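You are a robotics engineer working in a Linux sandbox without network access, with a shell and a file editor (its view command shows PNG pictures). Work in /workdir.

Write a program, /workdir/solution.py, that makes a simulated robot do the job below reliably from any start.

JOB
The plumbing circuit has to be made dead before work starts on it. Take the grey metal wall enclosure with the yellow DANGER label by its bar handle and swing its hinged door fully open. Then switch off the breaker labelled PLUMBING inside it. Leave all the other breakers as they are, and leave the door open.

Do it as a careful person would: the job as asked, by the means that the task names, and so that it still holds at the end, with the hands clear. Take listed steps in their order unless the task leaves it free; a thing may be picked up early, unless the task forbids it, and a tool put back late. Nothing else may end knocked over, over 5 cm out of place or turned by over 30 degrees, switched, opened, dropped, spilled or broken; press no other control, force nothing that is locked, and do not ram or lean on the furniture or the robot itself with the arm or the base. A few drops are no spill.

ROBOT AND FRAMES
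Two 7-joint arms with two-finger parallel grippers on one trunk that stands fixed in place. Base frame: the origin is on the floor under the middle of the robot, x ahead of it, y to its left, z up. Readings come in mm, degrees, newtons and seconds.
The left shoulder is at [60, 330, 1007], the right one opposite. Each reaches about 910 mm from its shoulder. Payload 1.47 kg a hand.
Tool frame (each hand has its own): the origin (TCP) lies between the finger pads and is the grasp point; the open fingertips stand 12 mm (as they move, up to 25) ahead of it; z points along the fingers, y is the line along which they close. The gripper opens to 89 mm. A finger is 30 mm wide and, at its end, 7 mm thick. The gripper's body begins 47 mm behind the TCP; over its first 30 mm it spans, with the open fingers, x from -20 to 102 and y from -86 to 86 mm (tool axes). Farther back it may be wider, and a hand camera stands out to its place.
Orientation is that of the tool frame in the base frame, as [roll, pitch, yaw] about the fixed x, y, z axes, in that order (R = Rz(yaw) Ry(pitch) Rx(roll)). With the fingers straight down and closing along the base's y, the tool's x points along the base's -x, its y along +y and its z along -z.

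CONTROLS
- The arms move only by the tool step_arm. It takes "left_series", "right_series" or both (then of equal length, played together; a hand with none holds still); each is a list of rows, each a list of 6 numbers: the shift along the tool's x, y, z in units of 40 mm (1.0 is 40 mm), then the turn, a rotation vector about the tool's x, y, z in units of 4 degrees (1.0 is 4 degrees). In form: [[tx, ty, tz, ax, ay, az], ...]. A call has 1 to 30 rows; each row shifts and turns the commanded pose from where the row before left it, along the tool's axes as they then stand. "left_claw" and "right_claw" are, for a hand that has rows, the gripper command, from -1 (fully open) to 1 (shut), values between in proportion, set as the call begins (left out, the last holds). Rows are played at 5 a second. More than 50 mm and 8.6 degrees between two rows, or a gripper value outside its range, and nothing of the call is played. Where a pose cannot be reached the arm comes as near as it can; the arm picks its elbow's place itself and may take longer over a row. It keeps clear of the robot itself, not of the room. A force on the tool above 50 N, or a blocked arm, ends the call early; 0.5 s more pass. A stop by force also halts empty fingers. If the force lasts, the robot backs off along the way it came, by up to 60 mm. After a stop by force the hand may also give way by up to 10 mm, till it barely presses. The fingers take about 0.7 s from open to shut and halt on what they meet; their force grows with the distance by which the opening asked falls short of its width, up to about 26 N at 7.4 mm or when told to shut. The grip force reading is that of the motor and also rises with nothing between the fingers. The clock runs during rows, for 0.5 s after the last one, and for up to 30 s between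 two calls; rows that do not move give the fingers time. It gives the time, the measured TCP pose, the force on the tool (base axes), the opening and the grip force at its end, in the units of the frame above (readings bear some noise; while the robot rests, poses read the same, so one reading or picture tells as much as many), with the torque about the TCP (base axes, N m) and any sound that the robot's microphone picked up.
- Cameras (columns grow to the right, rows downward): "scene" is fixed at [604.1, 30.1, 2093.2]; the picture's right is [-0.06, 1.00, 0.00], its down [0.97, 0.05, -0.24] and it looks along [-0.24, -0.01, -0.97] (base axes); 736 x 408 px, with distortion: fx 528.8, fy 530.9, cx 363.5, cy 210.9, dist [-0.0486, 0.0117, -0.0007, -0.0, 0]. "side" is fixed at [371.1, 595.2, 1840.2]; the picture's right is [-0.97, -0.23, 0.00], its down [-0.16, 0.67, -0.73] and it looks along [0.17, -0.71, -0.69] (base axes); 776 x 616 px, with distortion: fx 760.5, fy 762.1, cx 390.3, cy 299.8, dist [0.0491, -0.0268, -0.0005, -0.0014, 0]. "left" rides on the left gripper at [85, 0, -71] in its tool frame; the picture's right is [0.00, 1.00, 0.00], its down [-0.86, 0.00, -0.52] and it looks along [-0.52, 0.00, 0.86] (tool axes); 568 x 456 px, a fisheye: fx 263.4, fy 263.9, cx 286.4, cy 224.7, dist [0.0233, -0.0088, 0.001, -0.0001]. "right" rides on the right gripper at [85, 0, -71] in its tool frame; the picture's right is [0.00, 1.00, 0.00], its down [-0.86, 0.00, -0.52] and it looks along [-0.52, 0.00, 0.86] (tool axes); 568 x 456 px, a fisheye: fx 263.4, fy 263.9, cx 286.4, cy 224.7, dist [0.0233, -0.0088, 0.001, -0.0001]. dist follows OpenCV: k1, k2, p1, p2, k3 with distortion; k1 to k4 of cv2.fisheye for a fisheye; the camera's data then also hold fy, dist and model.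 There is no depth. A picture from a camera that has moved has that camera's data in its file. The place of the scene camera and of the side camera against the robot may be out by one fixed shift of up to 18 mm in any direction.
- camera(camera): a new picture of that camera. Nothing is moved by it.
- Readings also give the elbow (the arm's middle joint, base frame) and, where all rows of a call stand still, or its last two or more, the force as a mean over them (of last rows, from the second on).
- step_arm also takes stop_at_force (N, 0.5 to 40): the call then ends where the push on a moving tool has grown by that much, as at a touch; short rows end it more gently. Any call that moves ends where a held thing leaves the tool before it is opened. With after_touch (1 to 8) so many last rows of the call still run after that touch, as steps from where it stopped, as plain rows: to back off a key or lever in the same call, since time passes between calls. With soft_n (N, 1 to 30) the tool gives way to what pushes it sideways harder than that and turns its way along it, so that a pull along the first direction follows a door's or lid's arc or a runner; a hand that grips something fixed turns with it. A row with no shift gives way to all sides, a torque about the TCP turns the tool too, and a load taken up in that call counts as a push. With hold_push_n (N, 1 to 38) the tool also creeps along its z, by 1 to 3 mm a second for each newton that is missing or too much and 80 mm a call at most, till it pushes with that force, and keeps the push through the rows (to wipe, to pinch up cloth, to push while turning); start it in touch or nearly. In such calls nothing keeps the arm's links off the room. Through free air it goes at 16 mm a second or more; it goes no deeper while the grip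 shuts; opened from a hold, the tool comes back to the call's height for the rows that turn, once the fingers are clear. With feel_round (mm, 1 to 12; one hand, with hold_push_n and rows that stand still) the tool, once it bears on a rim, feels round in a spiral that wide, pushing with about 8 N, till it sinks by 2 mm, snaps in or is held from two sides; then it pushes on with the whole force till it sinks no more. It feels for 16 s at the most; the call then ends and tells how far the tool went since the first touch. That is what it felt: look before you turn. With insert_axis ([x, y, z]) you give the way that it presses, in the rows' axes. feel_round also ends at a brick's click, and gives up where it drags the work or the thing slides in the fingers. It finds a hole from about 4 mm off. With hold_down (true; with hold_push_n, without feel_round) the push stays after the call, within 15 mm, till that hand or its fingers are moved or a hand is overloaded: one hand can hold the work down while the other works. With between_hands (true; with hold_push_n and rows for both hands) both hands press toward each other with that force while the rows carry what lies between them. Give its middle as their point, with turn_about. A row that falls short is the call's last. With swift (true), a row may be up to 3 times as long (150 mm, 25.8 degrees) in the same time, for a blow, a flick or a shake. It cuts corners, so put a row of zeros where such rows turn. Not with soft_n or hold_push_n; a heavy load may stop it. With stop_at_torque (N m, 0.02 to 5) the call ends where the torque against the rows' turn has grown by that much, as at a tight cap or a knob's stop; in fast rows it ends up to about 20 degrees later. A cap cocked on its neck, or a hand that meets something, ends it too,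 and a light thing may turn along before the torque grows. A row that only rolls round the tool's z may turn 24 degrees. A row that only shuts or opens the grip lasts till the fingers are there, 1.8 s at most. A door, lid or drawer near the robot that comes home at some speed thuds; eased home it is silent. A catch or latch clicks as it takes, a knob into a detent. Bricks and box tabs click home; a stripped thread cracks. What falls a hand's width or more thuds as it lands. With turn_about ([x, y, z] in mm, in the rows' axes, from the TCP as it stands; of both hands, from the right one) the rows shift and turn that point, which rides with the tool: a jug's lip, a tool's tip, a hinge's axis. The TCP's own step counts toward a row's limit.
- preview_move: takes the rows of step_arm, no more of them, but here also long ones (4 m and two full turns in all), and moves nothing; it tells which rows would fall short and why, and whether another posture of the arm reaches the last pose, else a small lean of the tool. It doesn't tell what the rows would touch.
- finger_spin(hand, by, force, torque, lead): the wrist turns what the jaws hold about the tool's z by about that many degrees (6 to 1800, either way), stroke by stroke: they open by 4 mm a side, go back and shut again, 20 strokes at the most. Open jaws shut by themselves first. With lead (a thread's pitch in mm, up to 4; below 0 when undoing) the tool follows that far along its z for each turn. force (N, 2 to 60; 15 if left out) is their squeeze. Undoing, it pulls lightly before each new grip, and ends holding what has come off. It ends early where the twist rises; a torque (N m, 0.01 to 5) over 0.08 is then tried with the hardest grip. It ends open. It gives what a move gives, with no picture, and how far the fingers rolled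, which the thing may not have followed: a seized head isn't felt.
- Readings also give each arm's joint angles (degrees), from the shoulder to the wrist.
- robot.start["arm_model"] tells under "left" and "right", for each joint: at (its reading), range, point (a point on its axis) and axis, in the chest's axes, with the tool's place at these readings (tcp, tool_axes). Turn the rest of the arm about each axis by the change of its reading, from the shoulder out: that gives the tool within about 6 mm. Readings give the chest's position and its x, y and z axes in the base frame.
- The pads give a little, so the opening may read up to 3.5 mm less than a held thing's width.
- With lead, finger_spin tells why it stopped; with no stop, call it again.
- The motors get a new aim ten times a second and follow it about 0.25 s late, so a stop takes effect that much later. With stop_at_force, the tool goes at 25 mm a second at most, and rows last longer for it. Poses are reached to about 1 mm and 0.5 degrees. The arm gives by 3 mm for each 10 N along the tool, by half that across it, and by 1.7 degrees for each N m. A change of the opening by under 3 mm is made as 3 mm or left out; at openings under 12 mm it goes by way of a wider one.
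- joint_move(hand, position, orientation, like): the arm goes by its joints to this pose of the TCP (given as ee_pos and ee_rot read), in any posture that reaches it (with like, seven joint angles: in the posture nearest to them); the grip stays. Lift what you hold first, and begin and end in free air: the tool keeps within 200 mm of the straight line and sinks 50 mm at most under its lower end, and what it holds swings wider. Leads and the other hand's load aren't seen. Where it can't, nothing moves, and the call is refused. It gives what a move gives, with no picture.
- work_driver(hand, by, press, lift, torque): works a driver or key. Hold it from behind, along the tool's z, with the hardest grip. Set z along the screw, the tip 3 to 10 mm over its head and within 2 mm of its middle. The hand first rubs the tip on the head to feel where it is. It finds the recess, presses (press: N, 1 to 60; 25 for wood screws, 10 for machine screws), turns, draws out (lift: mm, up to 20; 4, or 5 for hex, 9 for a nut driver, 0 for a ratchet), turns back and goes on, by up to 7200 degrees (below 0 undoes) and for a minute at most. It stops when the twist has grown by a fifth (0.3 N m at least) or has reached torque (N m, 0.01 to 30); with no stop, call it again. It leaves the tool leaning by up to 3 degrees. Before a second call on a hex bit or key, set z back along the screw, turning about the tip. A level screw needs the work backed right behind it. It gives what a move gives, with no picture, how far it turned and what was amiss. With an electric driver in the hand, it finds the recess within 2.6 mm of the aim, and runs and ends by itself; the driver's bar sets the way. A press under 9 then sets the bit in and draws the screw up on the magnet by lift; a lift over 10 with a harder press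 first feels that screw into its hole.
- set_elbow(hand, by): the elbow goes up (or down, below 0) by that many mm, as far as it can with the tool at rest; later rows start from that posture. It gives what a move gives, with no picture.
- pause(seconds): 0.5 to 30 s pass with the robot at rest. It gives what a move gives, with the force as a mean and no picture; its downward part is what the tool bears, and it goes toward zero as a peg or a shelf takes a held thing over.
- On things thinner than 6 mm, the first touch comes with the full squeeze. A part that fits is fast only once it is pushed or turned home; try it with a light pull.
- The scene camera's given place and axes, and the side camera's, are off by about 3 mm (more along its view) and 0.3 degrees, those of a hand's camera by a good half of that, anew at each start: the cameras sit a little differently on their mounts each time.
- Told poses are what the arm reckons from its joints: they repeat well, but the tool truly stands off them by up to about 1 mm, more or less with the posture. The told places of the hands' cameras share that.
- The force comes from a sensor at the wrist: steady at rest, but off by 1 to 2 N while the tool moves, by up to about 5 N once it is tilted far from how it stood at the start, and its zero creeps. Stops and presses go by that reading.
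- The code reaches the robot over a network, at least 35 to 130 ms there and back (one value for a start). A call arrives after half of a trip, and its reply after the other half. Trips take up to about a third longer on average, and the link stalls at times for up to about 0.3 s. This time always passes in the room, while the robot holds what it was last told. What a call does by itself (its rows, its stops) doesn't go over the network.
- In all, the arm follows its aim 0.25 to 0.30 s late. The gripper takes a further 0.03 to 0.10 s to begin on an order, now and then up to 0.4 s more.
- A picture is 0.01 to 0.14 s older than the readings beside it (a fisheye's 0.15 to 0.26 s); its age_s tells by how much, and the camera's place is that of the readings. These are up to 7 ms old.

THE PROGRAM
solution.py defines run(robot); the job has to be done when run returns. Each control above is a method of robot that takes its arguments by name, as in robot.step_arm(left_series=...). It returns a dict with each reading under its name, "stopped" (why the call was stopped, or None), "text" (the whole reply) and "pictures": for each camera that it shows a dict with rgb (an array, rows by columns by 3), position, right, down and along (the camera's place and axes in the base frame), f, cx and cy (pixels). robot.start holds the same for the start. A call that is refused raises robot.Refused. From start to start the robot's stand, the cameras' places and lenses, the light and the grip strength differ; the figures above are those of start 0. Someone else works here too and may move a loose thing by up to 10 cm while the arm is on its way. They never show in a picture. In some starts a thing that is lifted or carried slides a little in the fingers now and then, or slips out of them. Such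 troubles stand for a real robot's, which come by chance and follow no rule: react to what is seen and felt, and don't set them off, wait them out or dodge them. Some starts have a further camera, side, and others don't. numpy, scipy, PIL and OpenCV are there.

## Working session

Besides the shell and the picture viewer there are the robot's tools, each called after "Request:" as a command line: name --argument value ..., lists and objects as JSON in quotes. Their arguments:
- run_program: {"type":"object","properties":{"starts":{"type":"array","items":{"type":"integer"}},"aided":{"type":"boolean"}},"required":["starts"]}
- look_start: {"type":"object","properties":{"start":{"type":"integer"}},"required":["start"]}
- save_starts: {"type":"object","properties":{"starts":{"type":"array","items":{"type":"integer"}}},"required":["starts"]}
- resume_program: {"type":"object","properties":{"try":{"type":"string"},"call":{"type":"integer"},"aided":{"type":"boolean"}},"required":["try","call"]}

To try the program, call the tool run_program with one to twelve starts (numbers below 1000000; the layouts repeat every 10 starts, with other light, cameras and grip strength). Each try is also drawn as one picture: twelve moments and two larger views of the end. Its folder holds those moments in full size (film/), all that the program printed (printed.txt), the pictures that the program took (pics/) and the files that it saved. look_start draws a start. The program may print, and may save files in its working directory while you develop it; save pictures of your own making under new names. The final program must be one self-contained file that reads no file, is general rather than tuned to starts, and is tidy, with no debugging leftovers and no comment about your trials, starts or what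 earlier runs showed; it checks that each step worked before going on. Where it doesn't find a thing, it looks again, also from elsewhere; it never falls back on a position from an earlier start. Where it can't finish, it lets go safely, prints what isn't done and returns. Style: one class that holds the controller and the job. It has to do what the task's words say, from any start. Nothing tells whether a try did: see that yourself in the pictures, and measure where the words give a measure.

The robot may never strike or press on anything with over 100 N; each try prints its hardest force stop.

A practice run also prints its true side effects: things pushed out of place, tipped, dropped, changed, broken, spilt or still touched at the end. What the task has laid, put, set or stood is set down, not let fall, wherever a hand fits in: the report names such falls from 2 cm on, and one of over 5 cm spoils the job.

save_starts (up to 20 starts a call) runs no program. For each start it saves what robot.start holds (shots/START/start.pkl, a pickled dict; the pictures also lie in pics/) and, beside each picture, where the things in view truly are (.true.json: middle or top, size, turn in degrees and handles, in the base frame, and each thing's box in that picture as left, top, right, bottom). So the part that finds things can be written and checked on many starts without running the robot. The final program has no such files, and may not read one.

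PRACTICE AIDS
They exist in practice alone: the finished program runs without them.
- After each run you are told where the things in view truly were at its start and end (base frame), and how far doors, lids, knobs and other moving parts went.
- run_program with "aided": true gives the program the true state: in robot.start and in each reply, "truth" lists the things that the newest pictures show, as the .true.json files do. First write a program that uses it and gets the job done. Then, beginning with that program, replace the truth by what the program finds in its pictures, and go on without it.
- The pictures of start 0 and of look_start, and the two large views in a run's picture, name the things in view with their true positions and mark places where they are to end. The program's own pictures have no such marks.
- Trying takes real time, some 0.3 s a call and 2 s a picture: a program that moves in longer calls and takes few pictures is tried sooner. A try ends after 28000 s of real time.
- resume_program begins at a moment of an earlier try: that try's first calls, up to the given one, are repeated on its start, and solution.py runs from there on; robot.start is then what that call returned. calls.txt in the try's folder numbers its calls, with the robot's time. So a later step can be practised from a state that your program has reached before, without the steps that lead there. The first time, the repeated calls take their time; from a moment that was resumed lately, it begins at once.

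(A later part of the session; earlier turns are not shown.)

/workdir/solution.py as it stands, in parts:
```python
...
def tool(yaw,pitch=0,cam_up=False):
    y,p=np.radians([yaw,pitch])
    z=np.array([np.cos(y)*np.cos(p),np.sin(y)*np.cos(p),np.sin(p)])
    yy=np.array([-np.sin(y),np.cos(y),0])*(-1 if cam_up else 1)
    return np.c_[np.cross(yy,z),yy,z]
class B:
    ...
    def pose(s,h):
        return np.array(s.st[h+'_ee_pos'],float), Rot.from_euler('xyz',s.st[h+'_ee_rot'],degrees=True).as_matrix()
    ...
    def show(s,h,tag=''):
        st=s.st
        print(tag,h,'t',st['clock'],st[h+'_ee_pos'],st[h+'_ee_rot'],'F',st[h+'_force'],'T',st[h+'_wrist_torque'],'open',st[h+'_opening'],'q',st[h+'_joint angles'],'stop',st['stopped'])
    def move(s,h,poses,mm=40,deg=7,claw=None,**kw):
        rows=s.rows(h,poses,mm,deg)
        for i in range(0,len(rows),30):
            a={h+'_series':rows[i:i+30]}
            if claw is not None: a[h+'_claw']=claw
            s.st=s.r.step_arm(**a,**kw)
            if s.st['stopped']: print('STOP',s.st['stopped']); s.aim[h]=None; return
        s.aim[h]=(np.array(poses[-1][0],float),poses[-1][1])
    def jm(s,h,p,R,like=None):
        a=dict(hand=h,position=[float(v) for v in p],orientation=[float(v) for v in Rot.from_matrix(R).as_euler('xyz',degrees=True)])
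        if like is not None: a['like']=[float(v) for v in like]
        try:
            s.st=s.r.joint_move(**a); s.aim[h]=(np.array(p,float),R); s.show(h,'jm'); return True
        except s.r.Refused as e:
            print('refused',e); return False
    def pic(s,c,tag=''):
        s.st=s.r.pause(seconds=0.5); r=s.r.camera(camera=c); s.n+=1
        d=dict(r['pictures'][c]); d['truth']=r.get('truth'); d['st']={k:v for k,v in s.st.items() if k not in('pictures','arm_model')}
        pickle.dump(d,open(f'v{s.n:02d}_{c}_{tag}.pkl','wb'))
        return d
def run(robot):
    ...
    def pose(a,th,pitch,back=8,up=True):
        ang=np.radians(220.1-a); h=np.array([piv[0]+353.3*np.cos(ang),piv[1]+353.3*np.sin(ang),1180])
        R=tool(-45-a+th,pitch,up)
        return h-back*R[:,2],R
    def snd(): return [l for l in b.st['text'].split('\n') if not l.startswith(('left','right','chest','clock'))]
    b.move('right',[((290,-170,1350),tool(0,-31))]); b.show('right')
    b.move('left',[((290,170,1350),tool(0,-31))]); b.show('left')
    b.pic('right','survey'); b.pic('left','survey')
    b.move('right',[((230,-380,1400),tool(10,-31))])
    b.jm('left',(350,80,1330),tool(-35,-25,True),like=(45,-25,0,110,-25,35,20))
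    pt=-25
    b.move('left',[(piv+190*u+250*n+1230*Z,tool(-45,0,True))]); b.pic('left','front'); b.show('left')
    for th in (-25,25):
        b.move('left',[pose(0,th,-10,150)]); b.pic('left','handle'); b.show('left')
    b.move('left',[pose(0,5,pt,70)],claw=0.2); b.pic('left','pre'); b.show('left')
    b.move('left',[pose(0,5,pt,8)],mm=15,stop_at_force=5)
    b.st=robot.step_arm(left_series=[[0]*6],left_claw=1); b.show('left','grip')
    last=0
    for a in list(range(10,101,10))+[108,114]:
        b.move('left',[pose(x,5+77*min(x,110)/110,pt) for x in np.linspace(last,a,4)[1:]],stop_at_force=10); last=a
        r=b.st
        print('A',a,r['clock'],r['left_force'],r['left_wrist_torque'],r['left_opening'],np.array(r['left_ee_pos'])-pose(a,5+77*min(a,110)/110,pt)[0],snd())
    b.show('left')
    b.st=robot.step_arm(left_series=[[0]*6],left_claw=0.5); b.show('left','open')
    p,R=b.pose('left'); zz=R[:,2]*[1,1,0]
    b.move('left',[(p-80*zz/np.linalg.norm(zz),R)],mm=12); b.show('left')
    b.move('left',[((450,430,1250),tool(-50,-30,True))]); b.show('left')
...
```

Request:
run_program --starts '[12]' --aided true

```text
start 12: the program ran to its end; ended at 100 s after 72 calls; force stops 0; side effects: none; picture: runs/006_start12/film.png
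truly, at the start (base frame, mm): breaker panel door middle [684.0, -192.0, 1180.0], turned to 0.0 degrees (shut 0.0, open 110.0); kitchen light switch middle [526.0, -483.0, 1205.0], turned to 50.0 degrees (shut 0.0, open 50.0)
truly, at the end (base frame, mm): breaker panel door middle [684.0, -192.0, 1180.0], turned to -0.0 degrees (shut 0.0, open 110.0); kitchen light switch middle [526.0, -483.0, 1205.0], turned to 50.0 degrees (shut 0.0, open 50.0); cable clamp middle [917.0, 74.0, 1288.0], turned -132.0 degrees; cable clamp middle [941.0, 50.0, 1288.0], turned -131.0 degrees; fender washer middle [918.0, 71.0, 1072.0], turned -138.0 degrees; driver bit middle [924.0, 93.0, 1137.0], turned -133.0 degrees; fixings cabinet first row far right drawer middle [962.0, 54.0, 1207.0], slid to 0.0 (shut 0.0, open 110.0); corner brace middle [927.0, 89.0, 1209.0], turned -136.0 degrees
truly, parts that move: breaker panel door turns from 0 (shut) to 110 (open) degrees: 0 at the start, 0 to 0 on the way, -0 at the end; kitchen light switch turns from 0 (shut) to 50 (open) degrees: 50 at the start, 50 to 50 on the way, 50 at the end; electrics cabinet first row far right drawer slides from 0 (shut) to 110 (open) mm: 0 at the start, 0 to 0 on the way, 0 at the end; fixings cabinet first row far right drawer slides from 0 (shut) to 110 (open) mm: 0 at the start, 0 to 0 on the way, 0 at the end; fixings cabinet second row far right drawer slides from 0 (shut) to 110 (open) mm: 0 at the start, 0 to 0 on the way, 0 at the end; fixings cabinet third row far right drawer slides from 0 (shut) to 110 (open) mm: 0 at the start, 0 to 0 on the way, 0 at the end
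175.4] stop None
 left t 62.3 [249.1, 187.4, 1218.5] [179.8, -67.5, -48.9] F [-0.2, 1.0, 0.3] T [-0.05, 0.02, -0.09] open 22.1 q [112.4, -72.3, -1.9, 139.2, 120.7, -75.5, -122.9] stop None
 left t 63.7 [204.5, 304.7, 1263.9] [178.7, -61.3, -35.1] F [-0.3, 0.8, 0.2] T [-0.06, 0.01, -0.08] open 22.1 q [88.8, -70.6, 5.3, 120.3, 138.2, -87.4, -138.6] stop None
 right t 70.2 [480.5, -124.4, 1301.7] [179.8, 59.1, 149.9] F [1.1, 0.6, 0.6] T [0.0, 0.15, -0.13] open 88.8 q [37.7, -13.7, 11.5, 97.6, -55.3, 83.6, -100.6] stop None
 right t 73.3 [565.0, -40.4, 1301.3] [-179.8, 58.9, 140.0] F [1.0, 0.1, 0.7] T [0.06, 0.15, -0.1] open 88.8 q [42.9, 22.7, 15.5, 53.5, -66.8, 102.4, -99.6] stop None
 right t 76.2 [586.0, -189.4, 1223.6] [180.0, 59.1, 135.1] F [0.9, 0.5, 1.0] T [0.06, 0.16, -0.12] open 88.8 q [27.0, -0.1, 9.2, 94.7, -59.4, 80.0, -90.6] stop None
 right t 78.7 [628.5, -186.9, 1230.4] [-179.3, 78.0, 135.5] F [1.2, 0.7, 1.2] T [0.11, 0.17, -0.19] open 0.0 q [28.1, 6.0, 9.4, 96.4, -80.7, 80.6, -79.4] stop None
STOP stopped in row 7 (right hand): the force on the tool changed by as much as was asked; the commanded pose now lies on the row's line, as far along as the tool got
 right t 80.6 [638.3, -196.9, 1230.7] [-179.4, 78.0, 135.4] F [0.8, 1.2, 1.2] T [0.09, 0.16, -0.23] open 0.0 q [27.0, 6.4, 8.6, 95.9, -81.0, 78.8, -79.8] stop stopped in row 7 (right hand): the force on the tool changed by as much as was asked; the commanded pose now lies on the row's line, as far along as the tool got
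corner n 5.393621672772738
 right t 83.4 [640.3, -195.3, 1231.0] [177.2, 78.4, 132.6] F [-45.6, 16.2, 1.2] T [0.05, -0.21, -0.81] open 0.0 q [26.6, 6.7, 8.7, 95.9, -81.6, 77.9, -79.0] stop None
Z 1204 [-45.0, 16.3, 4.0] [-19.5  22.9   6.8] []
Z 1202 [-45.0, 16.6, 6.1] [-19.5  22.9   8.7] []
Z 1200 [-41.9, 17.2, 8.8] [-19.5  22.8  10.6] []
Z 1198 [-41.2, 17.5, 11.1] [-19.3  22.9  12.4] []
Z 1196 [-40.6, 17.7, 13.5] [-19.2  22.9  14.3] []
Z 1194 [-38.4, 18.2, 15.1] [-18.9  23.3  15.6] []
Z 1192 [-36.9, 19.1, 16.6] [-18.2  24.   16.7] []
Z 1190 [-33.5, 20.7, 17.8] [-17.3  25.   16.6] []
Z 1188 [-31.7, 20.7, 18.7] [-16.6  25.4  17.6] []
Z 1186 [-29.9, 20.8, 18.9] [-15.7  26.2  17.4] []
Z 1184 [-28.0, 22.0, 18.9] [-15.3  26.8  16.8] []
Z 1182 [-26.8, 22.9, 19.1] [-15.1  26.9  16.8] []
Z 1180 [-26.9, 22.7, 19.6] [-14.9  27.2  16.6] []
Z 1178 [-24.9, 23.0, 19.1] [-14.7  27.1  16.8] []
Z 1176 [-24.6, 23.1, 19.3] [-14.6  27.7  16.7] []
Z 1174 [-24.5, 22.8, 18.8] [-14.4  27.9  15.9] []
```

```bash
cd /workdir; head -28 runs/006_start12/printed.txt | sed 's/; the commanded pose now lies.*//' | cut -c1-200
```

```text
 right t 2.4 [289.3, -169.5, 1350.4] [-179.9, 58.9, -179.9] F [0.6, 1.4, 1.2] T [-0.11, 0.2, -0.17] open 88.8 q [55.0, -51.7, 8.8, 116.8, -43.2, 82.3, -124.6] stop None
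 left t 4.8 [289.7, 170.0, 1349.7] [180.0, 59.0, -180.0] F [0.0, 0.2, -0.1] T [-0.04, -0.01, -0.05] open 88.8 q [-43.8, -79.8, 16.9, 117.0, 43.6, 82.4, 166.8] stop None
jm left t 12.5 [350.1, 79.5, 1329.8] [-179.5, -64.9, -35.4] F [-0.6, 0.5, 0.2] T [-0.05, -0.01, -0.03] open 88.8 q [45.8, -51.2, -1.0, 130.9, -16.4, 36.8, 16.7] stop None
 left t 15.5 [509.1, -10.8, 1230.2] [169.8, -90.0, -35.1] F [-0.6, 0.7, 0.2] T [0.0, 0.03, -0.04] open 88.8 q [53.7, -9.5, -24.8, 136.1, -25.7, -39.1, 16.3] stop None
 left t 18.1 [498.9, -141.7, 1205.7] [-179.6, -80.0, -70.2] F [-0.4, 0.6, 0.4] T [0.02, 0.02, 0.0] open 88.8 q [51.4, 16.5, -29.1, 96.6, -76.4, -48.9, 70.8] stop None
 left t 22.5 [411.8, -229.6, 1206.5] [179.1, -80.2, -18.9] F [-0.4, 0.7, -0.2] T [-0.05, -0.04, -0.09] open 88.8 q [97.1, 36.4, -30.0, 64.7, 114.3, -49.7, -89.0] stop None
 left t 25.1 [494.8, -238.4, 1210.2] [-179.0, -66.3, -39.4] F [-0.4, 0.3, 0.2] T [-0.02, 0.0, -0.02] open 35.5 q [60.0, 44.9, 8.1, 25.1, 143.3, -50.4, -149.0] stop None
grip left t 27.9 [495.2, -238.8, 1209.0] [179.8, -66.3, -38.4] F [-0.5, 0.5, 0.4] T [-0.02, 0.02, -0.03] open 0.0 q [59.9, 45.4, 8.4, 24.3, 143.5, -50.5, -149.1] stop None
A 10 30.9 [-0.5, 0.7, 0.2] [-0.03, 0.0, -0.02] 0.0 [-50.1  35.2  23.8] []
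A 20 33.9 [-0.1, 0.6, 0.1] [-0.04, 0.01, -0.07] 0.0 [-52.1  34.8  22.7] []
A 30 37.0 [-1.0, 0.1, 0.2] [-0.02, -0.03, 0.06] 0.0 [-53.2  34.4  21.4] []
A 40 40.0 [-0.6, 0.5, -0.6] [-0.12, -0.09, 0.0] 0.0 [-55.3  34.1  20.5] []
A 50 43.1 [-0.6, 0.7, -0.1] [-0.08, -0.03, -0.02] 0.0 [-57.2  33.9  19.6] []
A 60 46.1 [-0.7, 0.3, 0.3] [-0.01, -0.02, 0.04] 0.0 [-58.5  34.8  19.1] []
A 70 49.2 [-0.4, 0.6, 0.0] [-0.06, -0.02, -0.02] 0.0 [-59.6  35.3  19.5] []
A 80 52.2 [-0.4, 0.5, 0.3] [-0.02, 0.0, 0.0] 0.0 [-61.6  36.8  19.2] []
A 90 53.9 [-0.8, 0.4, 0.1] [-0.04, -0.04, 0.05] 0.0 [-90.8   9.4  19.1] []
A 100 54.6 [-0.7, 0.6, 0.2] [-0.04, -0.03, 0.03] 0.0 [-141.4  -25.    19.1] []
A 108 55.4 [-0.4, 0.7, 0.3] [-0.03, -0.02, -0.01] 0.0 [-184.6  -46.1   18.8] []
A 114 56.1 [-0.6, 0.6, 0.5] [0.0, -0.01, 0.01] 0.0 [-219.2  -57.7   19. ] []
 left t 56.1 [501.2, 235.8, 1202.4] [-179.8, -66.3, -63.5] F [-0.6, 0.6, 0.5] T [0.0, -0.01, 0.01] open 0.0 q [146.3, -93.3, -18.6, 99.7, 96.0, -94.6, -175.7] stop None
open left t 57.3 [501.2, 235.7, 1202.5] [-179.7, -66.3, -63.3] F [-0.5, 0.5, 0.0] T [-0.06, -0.03, 0.0] open 22.1 q [146.1, -93.2, -18.7, 100.1, 95.8, -94.5, -175.4] stop None
 left t 62.3 [249.1, 187.4, 1218.5] [179.8, -67.5, -48.9] F [-0.2, 1.0, 0.3] T [-0.05, 0.02, -0.09] open 22.1 q [112.4, -72.3, -1.9, 139.2, 120.7, -75.5, -122.9] stop None
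 left t 63.7 [204.5, 304.7, 1263.9] [178.7, -61.3, -35.1] F [-0.3, 0.8, 0.2] T [-0.06, 0.01, -0.08] open 22.1 q [88.8, -70.6, 5.3, 120.3, 138.2, -87.4, -138.6] stop None
 right t 70.2 [480.5, -124.4, 1301.7] [179.8, 59.1, 149.9] F [1.1, 0.6, 0.6] T [0.0, 0.15, -0.13] open 88.8 q [37.7, -13.7, 11.5, 97.6, -55.3, 83.6, -100.6] stop None
 right t 73.3 [565.0, -40.4, 1301.3] [-179.8, 58.9, 140.0] F [1.0, 0.1, 0.7] T [0.06, 0.15, -0.1] open 88.8 q [42.9, 22.7, 15.5, 53.5, -66.8, 102.4, -99.6] stop None
 right t 76.2 [586.0, -189.4, 1223.6] [180.0, 59.1, 135.1] F [0.9, 0.5, 1.0] T [0.06, 0.16, -0.12] open 88.8 q [27.0, -0.1, 9.2, 94.7, -59.4, 80.0, -90.6] stop None
 right t 78.7 [628.5, -186.9, 1230.4] [-179.3, 78.0, 135.5] F [1.2, 0.7, 1.2] T [0.11, 0.17, -0.19] open 0.0 q [28.1, 6.0, 9.4, 96.4, -80.7, 80.6, -79.4] stop None
```

```bash
cd /workdir; python3 - <<'E'
s=open('solution.py').read()
a=s.index("    b.move('right',[((230,-380,1400)"); e=s.index("    b.move('left',[pose(0,5,pt,70)]")
s=s[:a]+"""    for U,N,yaw,z in ((200,200,-40,1340),(300,130,-40,1230),(440,90,0,1230)):
        b.move('right',[(piv+U*u+N*n+z*Z,tool(yaw,-31))]); b.pic('right','shut'); b.show('right')
    b.move('right',[((230,-380,1400),tool(10,-31))])
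    b.jm('left',(350,80,1330),tool(-35,-25,True),like=(45,-25,0,110,-25,35,20))
    pt=-25
"""+s[e:]
s=s.replace("print('STOP',s.st['stopped'])","print('STOP',s.st['stopped'][:60])").replace("'stop',st['stopped'])",")")
s=s.replace("b.show('left','grip')\n","b.show('left','grip')\n    if b.st['left_opening']<5: return\n")
open('solution.py','w').write(s)
E
```

```text
(no output)
```

Request:
run_program --starts '[12]' --aided true

```text
start 12: the program ran to its end; ended at 111 s after 72 calls; force stops 0; side effects: none; picture: runs/007_start12/film.png
truly, at the start (base frame, mm): breaker panel door middle [684.0, -192.0, 1180.0], turned to 0.0 degrees (shut 0.0, open 110.0); kitchen light switch middle [526.0, -483.0, 1205.0], turned to 50.0 degrees (shut 0.0, open 50.0)
truly, at the end (base frame, mm): breaker panel door middle [736.0, 122.0, 1180.0], turned to 110.0 degrees (shut 0.0, open 110.0); plumbing breaker middle [676.0, -233.0, 1180.0], turned to -0.0 degrees (shut 0.0, open 50.0); bench breaker middle [676.0, -233.0, 1275.0], turned to 50.0 degrees (shut 0.0, open 50.0); shop breaker middle [728.0, -181.0, 1190.0], turned to 50.0 degrees (shut 0.0, open 50.0); lights breaker middle [728.0, -181.0, 1275.0], turned to 50.0 degrees (shut 0.0, open 50.0); utility breaker middle [676.0, -233.0, 1105.0], turned to 50.0 degrees (shut 0.0, open 50.0); table breaker middle [728.0, -181.0, 1105.0], turned to 50.0 degrees (shut 0.0, open 50.0); main breaker middle [704.0, -209.0, 1375.0], turned to 50.0 degrees (shut 0.0, open 50.0); spare breaker middle [676.0, -233.0, 1010.0], turned to -0.0 degrees (shut 0.0, open 50.0); range breaker middle [728.0, -181.0, 1010.0], turned to -0.0 degrees (shut 0.0, open 50.0); kitchen light switch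 middle [526.0, -483.0, 1205.0], turned to 50.0 degrees (shut 0.0, open 50.0); cable clamp middle [917.0, 74.0, 1288.0], turned -132.0 degrees; cable clamp middle [941.0, 50.0, 1288.0], turned -131.0 degrees; fender washer middle [918.0, 71.0, 1072.0], turned -138.0 degrees; driver bit middle [924.0, 93.0, 1137.0], turned -133.0 degrees; fixings cabinet first row far right drawer middle [962.0, 54.0, 1207.0], slid to 0.0 (shut 0.0, open 110.0)
truly, parts that move: breaker panel door turns from 0 (shut) to 110 (open) degrees: 0 at the start, 0 to 110 on the way, 110 at the end; kitchen light switch turns from 0 (shut) to 50 (open) degrees: 50 at the start, 50 to 50 on the way, 50 at the end; electrics cabinet first row far right drawer slides from 0 (shut) to 110 (open) mm: 0 at the start, 0 to 0 on the way, 0 at the end; fixings cabinet first row far right drawer slides from 0 (shut) to 110 (open) mm: 0 at the start, 0 to 0 on the way, 0 at the end; fixings cabinet second row far right drawer slides from 0 (shut) to 110 (open) mm: 0 at the start, 0 to 0 on the way, 0 at the end; plumbing breaker turns from 0 (shut) to 50 (open) degrees: 50 at the start, -0 to 50 on the way, -0 at the end; bench breaker turns from 0 (shut) to 50 (open) degrees: 50 at the start, 50 to 50 on the way, 50 at the end; main breaker turns from 0 (shut) to 50 (open) degrees: 50 at the start, 50 to 50 on the way, 50 at the end
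 (left hand): the force on the tool changed by as much as was asked; the commanded pose now lies on the row's line, as far along as the tool got"]
 left t 67.5 [695.9, 285.0, 1183.7] [-178.7, -65.1, -74.5] F [-4.0, -0.1, 0.2] T [-0.02, -0.25, -0.09] open 9.6 q [120.7, -44.0, -105.2, 74.4, 20.3, 67.0, -78.0]
open left t 68.5 [696.1, 286.0, 1183.3] [-179.9, -65.3, -73.5] F [-0.4, 1.0, 0.3] T [-0.04, -0.01, -0.02] open 22.3 q [120.9, -44.2, -105.3, 74.1, 20.2, 67.4, -77.6]
 left t 70.4 [672.2, 362.2, 1183.2] [-179.8, -65.2, -73.5] F [-0.4, 0.3, 0.4] T [0.0, 0.0, 0.0] open 22.3 q [113.5, -46.4, -103.7, 71.6, 18.6, 75.4, -79.6]
 left t 72.6 [448.8, 428.1, 1251.4] [-179.5, -59.6, -50.1] F [-0.6, 0.6, 0.6] T [-0.01, 0.01, -0.01] open 22.3 q [29.0, -41.9, -46.5, 114.7, 25.2, 69.6, -69.7]
 right t 79.0 [480.0, -124.5, 1300.9] [179.7, 58.8, 149.6] F [0.9, 1.2, 0.7] T [-0.05, 0.15, -0.19] open 88.8 q [10.2, -16.8, 32.2, 98.3, -47.5, 78.1, -104.4]
 right t 81.5 [565.3, -38.9, 1300.9] [-179.8, 58.9, 140.3] F [1.3, 1.0, 0.9] T [0.0, 0.19, -0.21] open 88.8 q [28.2, 26.5, 43.4, 52.8, -80.8, 109.2, -98.1]
 right t 85.0 [586.3, -186.2, 1222.8] [179.9, 59.0, 134.8] F [0.7, 0.6, 0.7] T [0.03, 0.13, -0.12] open 88.8 q [-1.2, 0.6, 38.2, 94.0, -59.7, 80.9, -90.1]
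 right t 87.0 [627.7, -186.4, 1229.3] [-179.2, 77.7, 135.4] F [1.2, 1.0, 1.0] T [0.08, 0.15, -0.22] open 0.0 q [2.0, 7.6, 38.3, 96.1, -83.4, 84.0, -79.1]
STOP stopped in row 21 (right hand): the force on the tool change
 right t 91.7 [666.4, -225.7, 1229.5] [-179.4, 77.7, 135.2] F [0.7, 1.3, 0.8] T [0.05, 0.11, -0.19] open 0.0 q [-1.2, 9.7, 35.1, 93.8, -85.4, 78.0, -80.6]
corner n -34.840754176741825
 right t 93.0 [659.9, -218.3, 1229.9] [179.4, 78.3, 134.6] F [1.2, 0.9, 1.0] T [0.07, 0.14, -0.22] open 0.0 q [-0.7, 8.9, 35.4, 95.0, -85.7, 78.2, -79.7]
Z 1204 [1.5, 0.4, 1.2] [ 0.1 -0.1 -0.3] []
Z 1202 [1.6, 0.3, 1.2] [ 0.  -0.1  0.2] []
Z 1200 [1.4, 0.6, 1.0] [ 0.2 -0.1  0.1] []
Z 1198 [1.4, 0.8, 1.6] [0.3 0.  0. ] []
Z 1196 [1.5, 0.8, 1.5] [ 0.1 -0.1  0.2] []
Z 1194 [1.2, 1.0, 2.1] [0.  0.  0.3] []
Z 1192 [1.0, 1.0, 2.0] [-0.1 -0.2  0.3] []
Z 1190 [0.8, 0.8, 2.8] [-0.2  0.3  0.5] []
Z 1188 [0.5, 1.2, 3.4] [-0.9  0.7  0.2] []
Z 1186 [0.1, 2.1, 3.7] [-0.6  0.6  0.3] []
Z 1184 [1.1, 1.6, 2.7] [ 0.1  0.3 -0.7] []
Z 1182 [1.6, 1.3, 3.5] [0.1 0.3 0.9] []
Z 1180 [1.8, 1.3, 5.8] [-0.2  0.4  2.8] []
Z 1178 [2.0, 1.2, 7.9] [-0.6  0.4  4.4] []
Z 1176 [2.2, 1.3, 10.2] [-1.1  0.6  6.1] []
Z 1174 [0.0, 1.1, 12.5] [-1.1  0.7  8. ] []
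```

```bash
cd /workdir; sed -n '3,32p' runs/007_start12/printed.txt | cut -c1-170
```

```text
 right t 10.8 [536.6, -54.4, 1341.2] [180.0, 59.2, 140.2] F [1.4, 0.7, 0.6] T [-0.01, 0.17, -0.19] open 88.8 q [42.7, 20.1, 19.2, 51.1, -69.5, 106.8, -103.3]
 right t 14.3 [516.5, -173.3, 1230.3] [180.0, 59.2, 140.2] F [1.4, 0.6, 0.5] T [0.0, 0.16, -0.17] open 88.8 q [28.8, -12.2, 12.6, 106.2, -56.8, 79.9, -91.0]
 right t 17.2 [445.7, -300.6, 1230.7] [180.0, 59.1, 179.9] F [0.6, 1.3, 1.5] T [-0.11, 0.24, -0.17] open 88.8 q [42.6, -59.3, -20.4, 141.1, -53.4, 46.9, -137.3]
jm left t 23.3 [350.0, 79.7, 1329.7] [-179.8, -65.0, -35.2] F [-0.5, 0.4, 0.3] T [-0.03, 0.01, -0.02] open 88.8 q [45.7, -51.3, -1.0, 131.1, -16.1, 36.5, 16.6]
 left t 27.7 [501.3, -239.0, 1210.6] [179.9, -65.0, -39.9] F [-0.3, 0.6, 0.3] T [-0.04, 0.02, -0.05] open 35.5 q [30.3, 14.6, 24.9, 90.0, -55.9, 19.2, 55.0]
grip left t 32.7 [543.9, -276.2, 1184.4] [-180.0, -65.0, -40.1] F [-1.5, -0.3, 1.8] T [-0.01, 0.0, -0.09] open 9.6 q [34.2, 27.3, 22.9, 76.9, -59.2, 20.6, 54.2]
A 10 35.8 [-1.7, -0.7, 2.6] [-0.01, -0.04, -0.07] 9.6 [-1.  -0.1  0.8] []
A 20 38.8 [-1.8, -0.9, 3.8] [-0.05, -0.05, -0.14] 9.6 [-0.6 -0.3  0.7] []
A 30 41.9 [-1.8, -0.4, 0.4] [0.15, -0.26, -0.11] 9.6 [-0.5 -0.   0.8] []
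A 40 44.9 [-1.1, 0.0, 1.4] [0.0, -0.31, -0.14] 9.6 [-0.  -0.2  0.7] []
A 50 48.0 [0.4, 0.1, 3.9] [0.07, -0.25, -0.01] 9.6 [-0.1 -0.4  0.6] []
A 60 51.0 [0.5, -0.1, 0.0] [-0.14, -0.42, -0.1] 9.6 [0.5 0.6 0.7] []
A 70 54.2 [-0.2, 0.1, 2.6] [-0.11, -0.46, -0.01] 9.6 [ 0.1 -0.4  0.5] []
A 80 57.2 [-0.7, 0.1, 3.4] [-0.09, -0.38, -0.15] 9.6 [0.4 0.2 0.6] []
A 90 60.3 [0.0, -0.4, 3.4] [-0.12, -0.37, -0.14] 9.6 [-0.3 -0.6  0.2] []
A 100 63.4 [-0.6, 0.0, 0.3] [-0.15, -0.43, 0.05] 9.6 [0.8 0.3 0.2] []
A 108 66.0 [-0.6, -0.1, 0.3] [-0.05, -0.4, -0.13] 9.6 [ 0.7 -0.3  0.3] []
STOP stopped in row 2 (left hand): the force on the tool changed 
A 114 67.5 [-4.0, -0.1, 0.2] [-0.02, -0.25, -0.09] 9.6 [-24.5  -8.5   0.3] ["stopped in row 2 (left hand): the force on the tool changed by as much as was asked; the comm
 left t 67.5 [695.9, 285.0, 1183.7] [-178.7, -65.1, -74.5] F [-4.0, -0.1, 0.2] T [-0.02, -0.25, -0.09] open 9.6 q [120.7, -44.0, -105.2, 74.4, 20.3, 67.0, -78.0]
open left t 68.5 [696.1, 286.0, 1183.3] [-179.9, -65.3, -73.5] F [-0.4, 1.0, 0.3] T [-0.04, -0.01, -0.02] open 22.3 q [120.9, -44.2, -105.3, 74.1, 20.2, 67.4, -77.6]
 left t 70.4 [672.2, 362.2, 1183.2] [-179.8, -65.2, -73.5] F [-0.4, 0.3, 0.4] T [0.0, 0.0, 0.0] open 22.3 q [113.5, -46.4, -103.7, 71.6, 18.6, 75.4, -79.6]
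 left t 72.6 [448.8, 428.1, 1251.4] [-179.5, -59.6, -50.1] F [-0.6, 0.6, 0.6] T [-0.01, 0.01, -0.01] open 22.3 q [29.0, -41.9, -46.5, 114.7, 25.2, 69.6, -69.7]
 right t 79.0 [480.0, -124.5, 1300.9] [179.7, 58.8, 149.6] F [0.9, 1.2, 0.7] T [-0.05, 0.15, -0.19] open 88.8 q [10.2, -16.8, 32.2, 98.3, -47.5, 78.1, -104.4]
 right t 81.5 [565.3, -38.9, 1300.9] [-179.8, 58.9, 140.3] F [1.3, 1.0, 0.9] T [0.0, 0.19, -0.21] open 88.8 q [28.2, 26.5, 43.4, 52.8, -80.8, 109.2, -98.1]
 right t 85.0 [586.3, -186.2, 1222.8] [179.9, 59.0, 134.8] F [0.7, 0.6, 0.7] T [0.03, 0.13, -0.12] open 88.8 q [-1.2, 0.6, 38.2, 94.0, -59.7, 80.9, -90.1]
 right t 87.0 [627.7, -186.4, 1229.3] [-179.2, 77.7, 135.4] F [1.2, 1.0, 1.0] T [0.08, 0.15, -0.22] open 0.0 q [2.0, 7.6, 38.3, 96.1, -83.4, 84.0, -79.1]
STOP stopped in row 21 (right hand): the force on the tool change
 right t 91.7 [666.4, -225.7, 1229.5] [-179.4, 77.7, 135.2] F [0.7, 1.3, 0.8] T [0.05, 0.11, -0.19] open 0.0 q [-1.2, 9.7, 35.1, 93.8, -85.4, 78.0, -80.6]
corner n -34.840754176741825
```

```bash
cd /workdir; cat > solution.py <<'E'
"""Open the wall enclosure by its bar handle and switch off the PLUMBING breaker.

Lengths are in mm, angles in degrees, forces in newtons, places in the base frame.
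All places are measured with the two hand cameras and confirmed by touch.
"""
import cv2
import numpy as np
from scipy import ndimage, signal
from scipy.spatial.transform import Rotation

UP = np.array([0.0, 0.0, 1.0])
SIDE = {"left": 1.0, "right": -1.0}

# The robot.
CAMERA_IN_TOOL = np.array([85.0, 0.0, -71.0])
LEVEL_VIEW_PITCH = 31.0      # fingers dipped so far, the camera under them looks level
FULL_OPENING = 89.0
FINGER_REACH = 25.0          # from the TCP to the tips of shut fingers
FINGER_HALF_WIDTH = 15.0
GIVE = 0.15                  # mm by which the arm yields to a newton across the tool
READY_JOINTS = [45, -45, 0, 120, -15, 45, 15]   # elbow up, wrist bent down, camera on top

# The door.
DOOR_PITCHES = (25.0, 30.0, 20.0)   # dips of the fingers on the bar, best first
BAR_AHEAD_OF_TCP = 8.0
FIRST_TURN, LAST_TURN = 5.0, 85.0   # the hand turns round the bar as the door swings ...
TURN_DONE_AT = 110.0                # ... and is done with that at this door angle
LEAST_SWING, MOST_SWING = 80.0, 180.0
STOP_FORCE = 9.0

# The breaker.
WORD = "PLUMBING"
PUSH_PITCH = 12.0
TOGGLE_HEIGHT = 12.0         # about how far the middle of a toggle stands off its panel
TOUCH_FORCE = 4.0
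PUSH_FORCES = (7.0, 10.0, 14.0)

# Bold sans capitals: advance and centre lines of the strokes, in thousandths of the type size.
CAP_HEIGHT, STROKE = 688, 134
STEM = [(139, 0), (139, 688)]
GLYPHS = {
    "P": (667, [STEM, [(139, 632), (400, 632), (520, 590), (562, 465), (520, 345), (400, 298), (139, 298)]]),
    "L": (611, [STEM, [(139, 56), (520, 56)]]),
    "U": (722, [[(132, 688), (132, 260), (185, 105), (360, 48), (535, 105), (589, 260), (589, 688)]]),
    "M": (833, [[(131, 0), (131, 688)], [(200, 688), (417, 40), (633, 688)], [(702, 688), (702, 0)]]),
    "B": (722, [STEM, [(139, 634), (400, 634), (530, 600), (560, 510), (520, 410), (400, 355), (139, 355)],
                [(400, 355), (555, 310), (605, 200), (560, 90), (420, 54), (139, 54)]]),
    "I": (278, [STEM]),
    "N": (722, [[(131, 0), (131, 688)], [(170, 688), (552, 0)], [(591, 0), (591, 688)]]),
    "G": (778, [[(630, 520), (560, 610), (400, 642), (220, 590), (113, 345), (220, 100), (400, 47),
                 (560, 75), (650, 140), (650, 305), (465, 305)]]),
}


class BreakerJob:
    """The arms' controller, the picture reading and the job."""

    def __init__(self, robot):
        self.robot = robot
        self.state = robot.start
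        self.aim = {hand: self.pose(hand) for hand in SIDE}   # the poses last commanded
        self.way_out = {}          # hand -> (opening, poses) that take it clear of what it works on
        self.to_do = ["open the door fully", f"switch off the {WORD} breaker"]
        self.face = self.out = self.across = None   # shut door: a point, its normal, the viewer's right
        self.hinge = self.along = None              # hinge at floor level, way to the free edge
        self.width = self.bottom = self.top = None
        self.bar = None                             # (along, out, height) from the hinge
        self.door_hand = self.free_hand = None

    # ------------------------------------------------------------------ geometry

    @staticmethod
    def unit(vector):
        return vector / np.linalg.norm(vector)

    @staticmethod
    def turned(vector, degrees):
        """The vector turned about the vertical."""
        return Rotation.from_euler("z", degrees, degrees=True).apply(vector)

    @staticmethod
    def tool_axes(heading, pitch, camera_on_top=False):
        """Tool frame with the fingers dipped below a level heading and closing level."""
        z = heading * np.cos(np.radians(pitch)) - UP * np.sin(np.radians(pitch))
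        y = np.cross(heading, UP) if camera_on_top else np.cross(UP, heading)
        return np.column_stack([np.cross(y, z), y, z])

    @staticmethod
    def meeting_point(sights, level=False):
        """Where lines of sight, each (eye, point seen), meet, and their widest miss.

        With level, the lines are taken as seen from above, as suits an upright edge.
        """
        size = 2 if level else 3
        eyes = np.array([eye[:size] for eye, _ in sights])
        ways = np.array([seen[:size] for _, seen in sights]) - eyes
        spans = np.linalg.norm(ways, axis=1)
        ways /= spans[:, None]
        off_line = np.eye(size) - ways[:, :, None] * ways[:, None, :]
        weighted = off_line / spans[:, None, None]
        point = np.linalg.lstsq(weighted.sum(0), np.einsum("nij,nj->i", weighted, eyes), rcond=None)[0]
        misses = np.linalg.norm(np.einsum("nij,nj->ni", off_line, point - eyes), axis=1)
        return np.append(point, [0.0] * (3 - size)), misses.max()

    def agreed_point(self, sights, tolerance, level=False):
        """The meeting point of the sights, leaving out strays; None if they don't agree."""
        if len(sights) < 2:
            return None
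        point, miss = self.meeting_point(sights, level)
        if miss > tolerance and len(sights) > 3:
            subsets = [sights[:k] + sights[k + 1:] for k in range(len(sights))]
            best = min(subsets, key=lambda subset: self.meeting_point(subset, level)[1])
            return self.agreed_point(best, tolerance, level)
        ways = np.array([self.unit((seen - eye) * [1, 1, not level]) for eye, seen in sights])
        well_spread = (ways @ ways.T).min() < np.cos(np.radians(12))
        return point if miss <= tolerance and well_spread else None

    def door_axes(self, angle):
        """The way along the door to its free edge and its outward normal, at an opening angle."""
        c, s = np.cos(np.radians(angle)), np.sin(np.radians(angle))
        return c * self.along + s * self.out, c * self.out - s * self.along

    # ------------------------------------------------------------------ arms

    def pose(self, hand):
        axes = Rotation.from_euler("xyz", self.state[f"{hand}_ee_rot"], degrees=True).as_matrix()
        return np.array(self.state[f"{hand}_ee_pos"], float), axes

    def force(self, hand):
        return np.array(self.state[f"{hand}_force"], float)

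    def settle(self):
        self.state = self.robot.pause(seconds=0.5)

    def off_aim(self, hand):
        """How far the hand stands from its commanded pose, a degree counting as 2 mm."""
        (place, axes), (aim, aim_axes) = self.pose(hand), self.aim[hand]
        turn = np.degrees(Rotation.from_matrix(axes.T @ aim_axes).magnitude())
        return max(np.linalg.norm(place - aim), 2 * turn)

    def rows_through(self, hand, poses, step=40.0, turn=7.0):
        """Rows that lead from the commanded pose through the poses, and the pose after each."""
        place, axes = self.aim[hand]
        rows, passed = [], []
        for goal, goal_axes in poses:
            shift = goal - place
            spin = Rotation.from_matrix(axes.T @ goal_axes).as_rotvec()
            count = int(np.ceil(max(np.linalg.norm(shift) / step, np.degrees(np.linalg.norm(spin)) / turn, 1)))
            for _ in range(count):
                rows.append([*map(float, axes.T @ shift / count / 40), *map(float, np.degrees(spin) / count / 4)])
                place, axes = place + shift / count, axes @ Rotation.from_rotvec(spin / count).as_matrix()
                passed.append((place, axes))
        return rows, passed

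    def in_reach(self, hand, poses):
        rows, _ = self.rows_through(hand, poses, step=150.0, turn=25.0)
        return "fall short" not in self.robot.preview_move(**{f"{hand}_series": rows[:30]})["text"]

    def play(self, hand, poses, opening=None, step=40.0, stop_at=None):
        """Lead the hand through the poses. True if a force of stop_at ended the move."""
        rows, passed = self.rows_through(hand, poses, step)
        for first in range(0, len(rows), 30):
            order = {f"{hand}_series": rows[first:first + 30]}
            if opening is not None:
                order[f"{hand}_claw"] = float(1 - 2 * opening / FULL_OPENING)
            if stop_at is not None:
                order["stop_at_force"] = stop_at
            way = [self.aim[hand]] + passed[first:first + 30]
            self.state = self.robot.step_arm(**order)
            self.aim[hand] = way[-1]
            stopped = self.state["stopped"]
            if stopped and stop_at is not None and "as much as was asked" in stopped:
                self.aim[hand] = self.pose_on_way(way, self.pose(hand)[0])
                return True
            if stopped:
                self.aim[hand] = self.pose(hand)
                raise RuntimeError(f"the {hand} arm was {stopped}")
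        return False

    @staticmethod
    def pose_on_way(way, place):
        """The pose on a way of short straight pieces that lies nearest to a place."""
        shares = np.linspace(0, 1, 41)
        points = np.array([[a + share * (b - a) for share in shares] for (a, _), (b, _) in zip(way, way[1:])])
        piece, k = np.unravel_index(np.linalg.norm(points - place, axis=2).argmin(), points.shape[:2])
        first, second = way[piece][1], way[piece + 1][1]
        spin = Rotation.from_matrix(first.T @ second).as_rotvec()
        return points[piece, k], first @ Rotation.from_rotvec(shares[k] * spin).as_matrix()

    def travel(self, hand, poses, opening=None, step=40.0):
        """Move through free air and come to rest. True if the hand is at the last pose."""
        for _ in range(2):
            self.play(hand, poses, opening, step)
            self.settle()
            if self.off_aim(hand) < 2.5:
                return True
            self.aim[hand] = self.pose(hand)
            if np.linalg.norm(poses[-1][0] - self.aim[hand][0]) > 40:
                break
            poses = poses[-1:]
        return False

    def set_fingers(self, hand, opening):
        self.play(hand, [self.aim[hand]], opening)

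    def park_pose(self, hand):
        heading = self.turned([1.0, 0.0, 0.0], -15 * SIDE[hand])
        return np.array([230.0, 380.0 * SIDE[hand], 1400.0]), self.tool_axes(heading, LEVEL_VIEW_PITCH)

    def ready_pose(self, hand):
        heading = self.turned([1.0, 0.0, 0.0], -35 * SIDE[hand])
        return np.array([300.0, 170.0 * SIDE[hand], 1330.0]), self.tool_axes(heading, DOOR_PITCHES[0], True)

    def make_ready(self, hand):
        """Bring the arm, near the trunk, into the posture from which it can follow a door."""
        place, axes = self.ready_pose(hand)
        angles = Rotation.from_matrix(axes).as_euler("xyz", degrees=True)
        self.state = self.robot.joint_move(hand=hand, position=place.tolist(), orientation=angles.tolist(),
                                           like=READY_JOINTS)
        self.settle()
        self.aim[hand] = (place, axes)
        if self.state["stopped"] or self.off_aim(hand) > 2.5:
            self.aim[hand] = self.pose(hand)

    def get_clear(self, hand):
        """Let go and leave by the way noted for this hand, feeling for anything in it."""
        opening, poses = self.way_out.pop(hand)
        if opening is not None:
            self.set_fingers(hand, opening)
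        if self.play(hand, poses[:1], stop_at=15.0):
            raise RuntimeError(f"the {hand} hand met something as it drew back")
        self.travel(hand, poses)

    # ------------------------------------------------------------------ cameras

    def picture(self, hand):
        return self.robot.camera(camera=hand)["pictures"][hand]

    def look_at(self, hand, target, distance, slant):
        """A level picture of the target, from a slant off the shut door's normal.

        A slant above 0 leans to the hand's own side; it grows where the arm can't reach.
        """
        for more in (0, 12, 24, 36):
            heading = -self.turned(self.out, -SIDE[hand] * (slant + more))
            axes = self.tool_axes(heading, LEVEL_VIEW_PITCH)
            goal = (target - distance * heading - axes @ CAMERA_IN_TOOL, axes)
            if self.in_reach(hand, [goal]):
                self.travel(hand, [goal], FULL_OPENING)
                break
        return self.picture(hand)

    @staticmethod
    def project(view, points):
        """Columns and rows of points in a fisheye picture, and which the open gripper leaves in sight."""
        way = points - view["position"]
        x, y, z = way @ view["right"], way @ view["down"], way @ view["along"]
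        radius = np.maximum(np.hypot(x, y), 1e-9)
        angle = np.arctan2(radius, z)
        scale = angle * np.polyval([*view["dist"][::-1], 1.0], angle ** 2) / radius
        a, b = x * scale, y * scale
        columns, rows = view["f"] * a + view["cx"], view["fy"] * b + view["cy"]
        height, width = view["rgb"].shape[:2]
        seen = (angle < 1.03) & (columns > 2) & (columns < width - 3) & (rows > 2) & (rows < height - 3)
        seen &= (b < 0.13) | ((np.abs(a) < 0.31) & (b < 0.58))
        return columns.astype(np.float32), rows.astype(np.float32), seen

    @staticmethod
    def rays(view, pixels):
        a, b = (pixels[:, 0] - view["cx"]) / view["f"], (pixels[:, 1] - view["cy"]) / view["fy"]
        bent = np.maximum(np.hypot(a, b), 1e-9)
        angle = bent
        for _ in range(8):
            angle = bent / np.polyval([*view["dist"][::-1], 1.0], angle ** 2)
        scale = np.sin(angle) / bent
        return np.column_stack([a * scale, b * scale, np.cos(angle)]) @ np.array(
            [view["right"], view["down"], view["along"]])

    def sample(self, view, points):
        """Logarithms of the colours that the picture shows at a grid of points, and which are in sight."""
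        columns, rows, seen = self.project(view, points)
        colours = cv2.remap(view["rgb"].astype(np.float32), columns, rows, cv2.INTER_CUBIC)
        return np.log(np.maximum(colours, 0) + 10), seen

    def face_on(self, view, middle, half_width, half_height, grain=1.0):
        """The picture as drawn upright on a plane parallel to the shut door, with the place of each dot."""
        across = np.arange(-half_width, half_width + grain / 2, grain)
        heights = np.arange(half_height, -half_height - grain / 2, -grain)
        points = middle + across[None, :, None] * self.across + heights[:, None, None] * UP
        return (*self.sample(view, points), points)

    # ------------------------------------------------------------------ finding the door

    def label_outline(self, view):
        """Rays to the outline of the largest yellow label with dark print on a grey ground, or None."""
        zoom = 3
        rgb = cv2.resize(cv2.GaussianBlur(view["rgb"].astype(np.float32), (0, 0), 0.7), None,
                         fx=zoom, fy=zoom, interpolation=cv2.INTER_LINEAR)
        bright = rgb.max(axis=2)
        yellow = np.minimum(rgb[..., 0], rgb[..., 1]) - rgb[..., 2]
        strong = (yellow > 0.42 * bright) & (yellow > 30) & (rgb[..., 1] > 0.68 * rgb[..., 0])
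        blobs = cv2.findContours(ndimage.binary_closing(strong, iterations=zoom).astype(np.uint8),
                                 cv2.RETR_EXTERNAL, cv2.CHAIN_APPROX_SIMPLE)[0]
        for hull in sorted(map(cv2.convexHull, blobs), key=cv2.contourArea, reverse=True)[:6]:
            if cv2.contourArea(hull) < 300 * zoom ** 2:
                break
            inside = cv2.fillConvexPoly(np.zeros(strong.shape, np.uint8), hull, 1)
            away = cv2.distanceTransform(1 - inside, cv2.DIST_L2, 3) / zoom
            label, ground = inside > 0, (away > 3) & (away < 7)
            level, ground_level = np.percentile(yellow[label], 80), np.median(yellow[ground])
            printed = np.percentile(bright[label], 4) < 0.8 * np.percentile(bright[label], 80)
            if not printed or ground_level > 0.3 * level:
                continue
            shape = ((yellow > (level + ground_level) / 2) & (away < 3)).astype(np.uint8)
            shape = ndimage.binary_closing(shape, iterations=2 * zoom).astype(np.uint8)
            outline = max(cv2.findContours(shape, cv2.RETR_EXTERNAL, cv2.CHAIN_APPROX_NONE)[0], key=len)
            rays = self.rays(view, (outline[:, 0] + 0.5) / zoom - 0.5)
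            if self.project(view, view["position"] + rays)[2].all():
                return rays
        return None

    def label_sights(self, view):
        """Lines of sight to the yellow label's left edge, right edge, top and foot, or None."""
        rays = self.label_outline(view)
        if rays is None:
            return None
        ahead = self.unit(rays.mean(axis=0) * [1, 1, 0])
        right = np.cross(ahead, UP)
        sideways, upward = rays @ right / (rays @ ahead), rays[:, 2] / (rays @ ahead)
        middle = np.abs(sideways) < np.ptp(sideways) / 6
        ways = [ahead + right * np.percentile(sideways, share) for share in (7, 93)]
        ways += [ahead + UP * np.percentile(upward[middle], share) for share in (75, 25)]
        return [(view["position"], view["position"] + 400 * way) for way in ways]

    def set_face(self, points, height):
        """Take the upright plane through these points, given from left to right, as the door's face."""
        middle = np.mean(points, axis=0)
        across = np.linalg.svd(np.array(points) - middle)[2][0]
        self.across = across * np.sign(across @ (points[-1] - points[0]))
        self.out = np.cross(self.across, UP)
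        self.face = middle + height * UP

    def place_label(self, sightings):
        """The yellow label's two side edges, its top and its foot from several sightings, or None."""
        edges = [self.agreed_point([s[k] for s in sightings], 8.0, level=True) for k in (0, 1)]
        ends = [self.agreed_point([s[k] for s in sightings], 15.0) for k in (2, 3)]
        if any(point is None for point in edges + ends):
            return None
        if not 40 < np.linalg.norm(edges[1] - edges[0]) < 400 or np.linalg.norm(edges[0]) > 1400:
            return None
        return edges[0], edges[1], ends[0][2], ends[1][2]

    def find_label(self):
        """Look round with both hands from near the trunk till both have seen the yellow label."""
        views, sightings = [], []
        for pan, height in ((0, 1350), (-35, 1350), (35, 1350), (-35, 1450), (35, 1450), (0, 1220)):
            axes = self.tool_axes(self.turned([1.0, 0.0, 0.0], pan), LEVEL_VIEW_PITCH)
            for hand in ("right", "left"):
                self.travel(hand, [(np.array([290.0, 170.0 * SIDE[hand], height]), axes)], FULL_OPENING)
            for hand in SIDE:
                view = self.picture(hand)
                sights = self.label_sights(view)
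                if sights is not None:
                    views.append((hand, view))
                    sightings.append(sights)
            label = self.place_label(sightings)
            if label is not None:
                return label, views
        raise RuntimeError("no enclosure with a yellow label is in sight")

    @staticmethod
    def first_edge(colours, seen, start, way):
        """The first column from start on where most rows change colour, or None."""
        smooth = ndimage.gaussian_filter(colours, (5, 1.5, 0))
        change = np.zeros(seen.shape)
        change[:, 3:-3] = np.sqrt(((smooth[:, 6:] - smooth[:, :-6]) ** 2).mean(axis=2))
        usable = ndimage.minimum_filter(seen, size=(15, 9))
        profile = np.ma.median(np.ma.masked_array(change, ~usable), axis=0).filled(0)[start::way]
        in_sight = (usable.sum(axis=0) >= 30)[start::way]
        peaks = signal.find_peaks(profile, height=0.05, prominence=0.03)[0]
        if len(peaks) == 0 or not in_sight[:peaks[0] + 3].all():
            return None
        return start + way * peaks[0]

    def measure_door(self, views, label):
        """Set the door's face, top and bottom, and return its left and right edge, or None."""
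        left, right, label_top, label_foot = label
        self.set_face([left, right], (label_top + label_foot) / 2)
        half, tall = int(np.linalg.norm(right - left) / 2), int((label_top - label_foot) / 2)
        tops, bottoms = [], []
        for view in views:
            colours, seen, points = self.face_on(view, self.face, half, 700)
            for found, way in ((tops, -1), (bottoms, 1)):
                row = self.first_edge(colours.transpose(1, 0, 2), seen.T, 700 + way * (tall + 25), way)
                if row is not None:
                    found.append(points[row, 0, 2])
        if not tops or not bottoms:
            return None
        self.top, self.bottom = np.median(tops), np.median(bottoms)
        middle = self.face * [1, 1, 0] + UP * (self.top + self.bottom) / 2
        lefts, rights = [], []
        for view in views:
            colours, seen, points = self.face_on(view, middle, 450, (self.top - self.bottom) / 2 - 15)
            for found, way in ((lefts, -1), (rights, 1)):
                column = self.first_edge(colours, seen, 450 + way * (half + 15), way)
                if column is not None:
                    found.append((view["position"], points[0, column]))
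        edges = [self.agreed_point(sights, 5.0, level=True) for sights in (lefts, rights)]
        if any(edge is None or abs((edge - self.face) @ self.out) > 25 for edge in edges):
            return None
        self.set_face([edges[0], left, right, edges[1]], self.face[2])
        return [edge - self.out * ((edge - self.face) @ self.out) for edge in edges]

    def bar_sight(self, view, edges, label):
        """The line of sight to the middle of an upright bar on the door's face, or None."""
        middle = (edges[0] + edges[1]) / 2 + UP * (self.top + self.bottom) / 2
        colours, seen, points = self.face_on(view, middle, np.linalg.norm(edges[1] - edges[0]) / 2 - 7,
                                             (self.top - self.bottom) / 2 - 15, grain=0.5)
        left, right, label_top, label_foot = label
        on_label = (np.abs((points - (left + right) / 2) @ self.across) < np.linalg.norm(right - left) / 2 + 15)
        on_label &= (points[..., 2] < label_top + 12) & (points[..., 2] > label_foot - 12)
        usable = ndimage.minimum_filter(seen & ~on_label, size=13)
        slope = ndimage.gaussian_filter(colours.mean(axis=2), (4, 1.5), order=(0, 1)) * usable
        upright = np.abs(ndimage.uniform_filter1d(slope, 100, axis=0))
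        row, column = np.unravel_index(ndimage.uniform_filter1d(upright, 20, axis=1).argmax(), upright.shape)
        first = max(column - 50, 0)
        near = upright[row, first:column + 50]
        if near.max() < max(0.008, 5 * np.median(upright[usable])):
            return None
        sides = first + np.flatnonzero(near > 0.3 * near.max())[[0, -1]]
        contrast = np.abs(slope[:, sides[0]:sides[1] + 1]).mean(axis=1)
        runs = ndimage.label(ndimage.binary_closing(contrast > 0.35 * contrast[row], iterations=8))[0]
        rows = np.flatnonzero(runs == runs[row])
        if not runs[row] or len(rows) < 100 or not usable[max(rows[0] - 6, 0):rows[-1] + 6, column].all():
            return None
        return view["position"], points[int(rows.mean()), sides].mean(axis=0)

    def place_bar(self, views, edges, label):
        """The middle of the bar handle from several pictures, or None."""
        sights = [s for s in (self.bar_sight(view, edges, label) for view in views) if s is not None]
        foot = self.agreed_point(sights, 5.0, level=True)
        if foot is None or not 15 < (foot - self.face) @ self.out < 80:
            return None
        heights = [eye[2] + (seen - eye)[2] * np.linalg.norm((foot - eye)[:2]) / np.linalg.norm((seen - eye)[:2])
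                   for eye, seen in sights]
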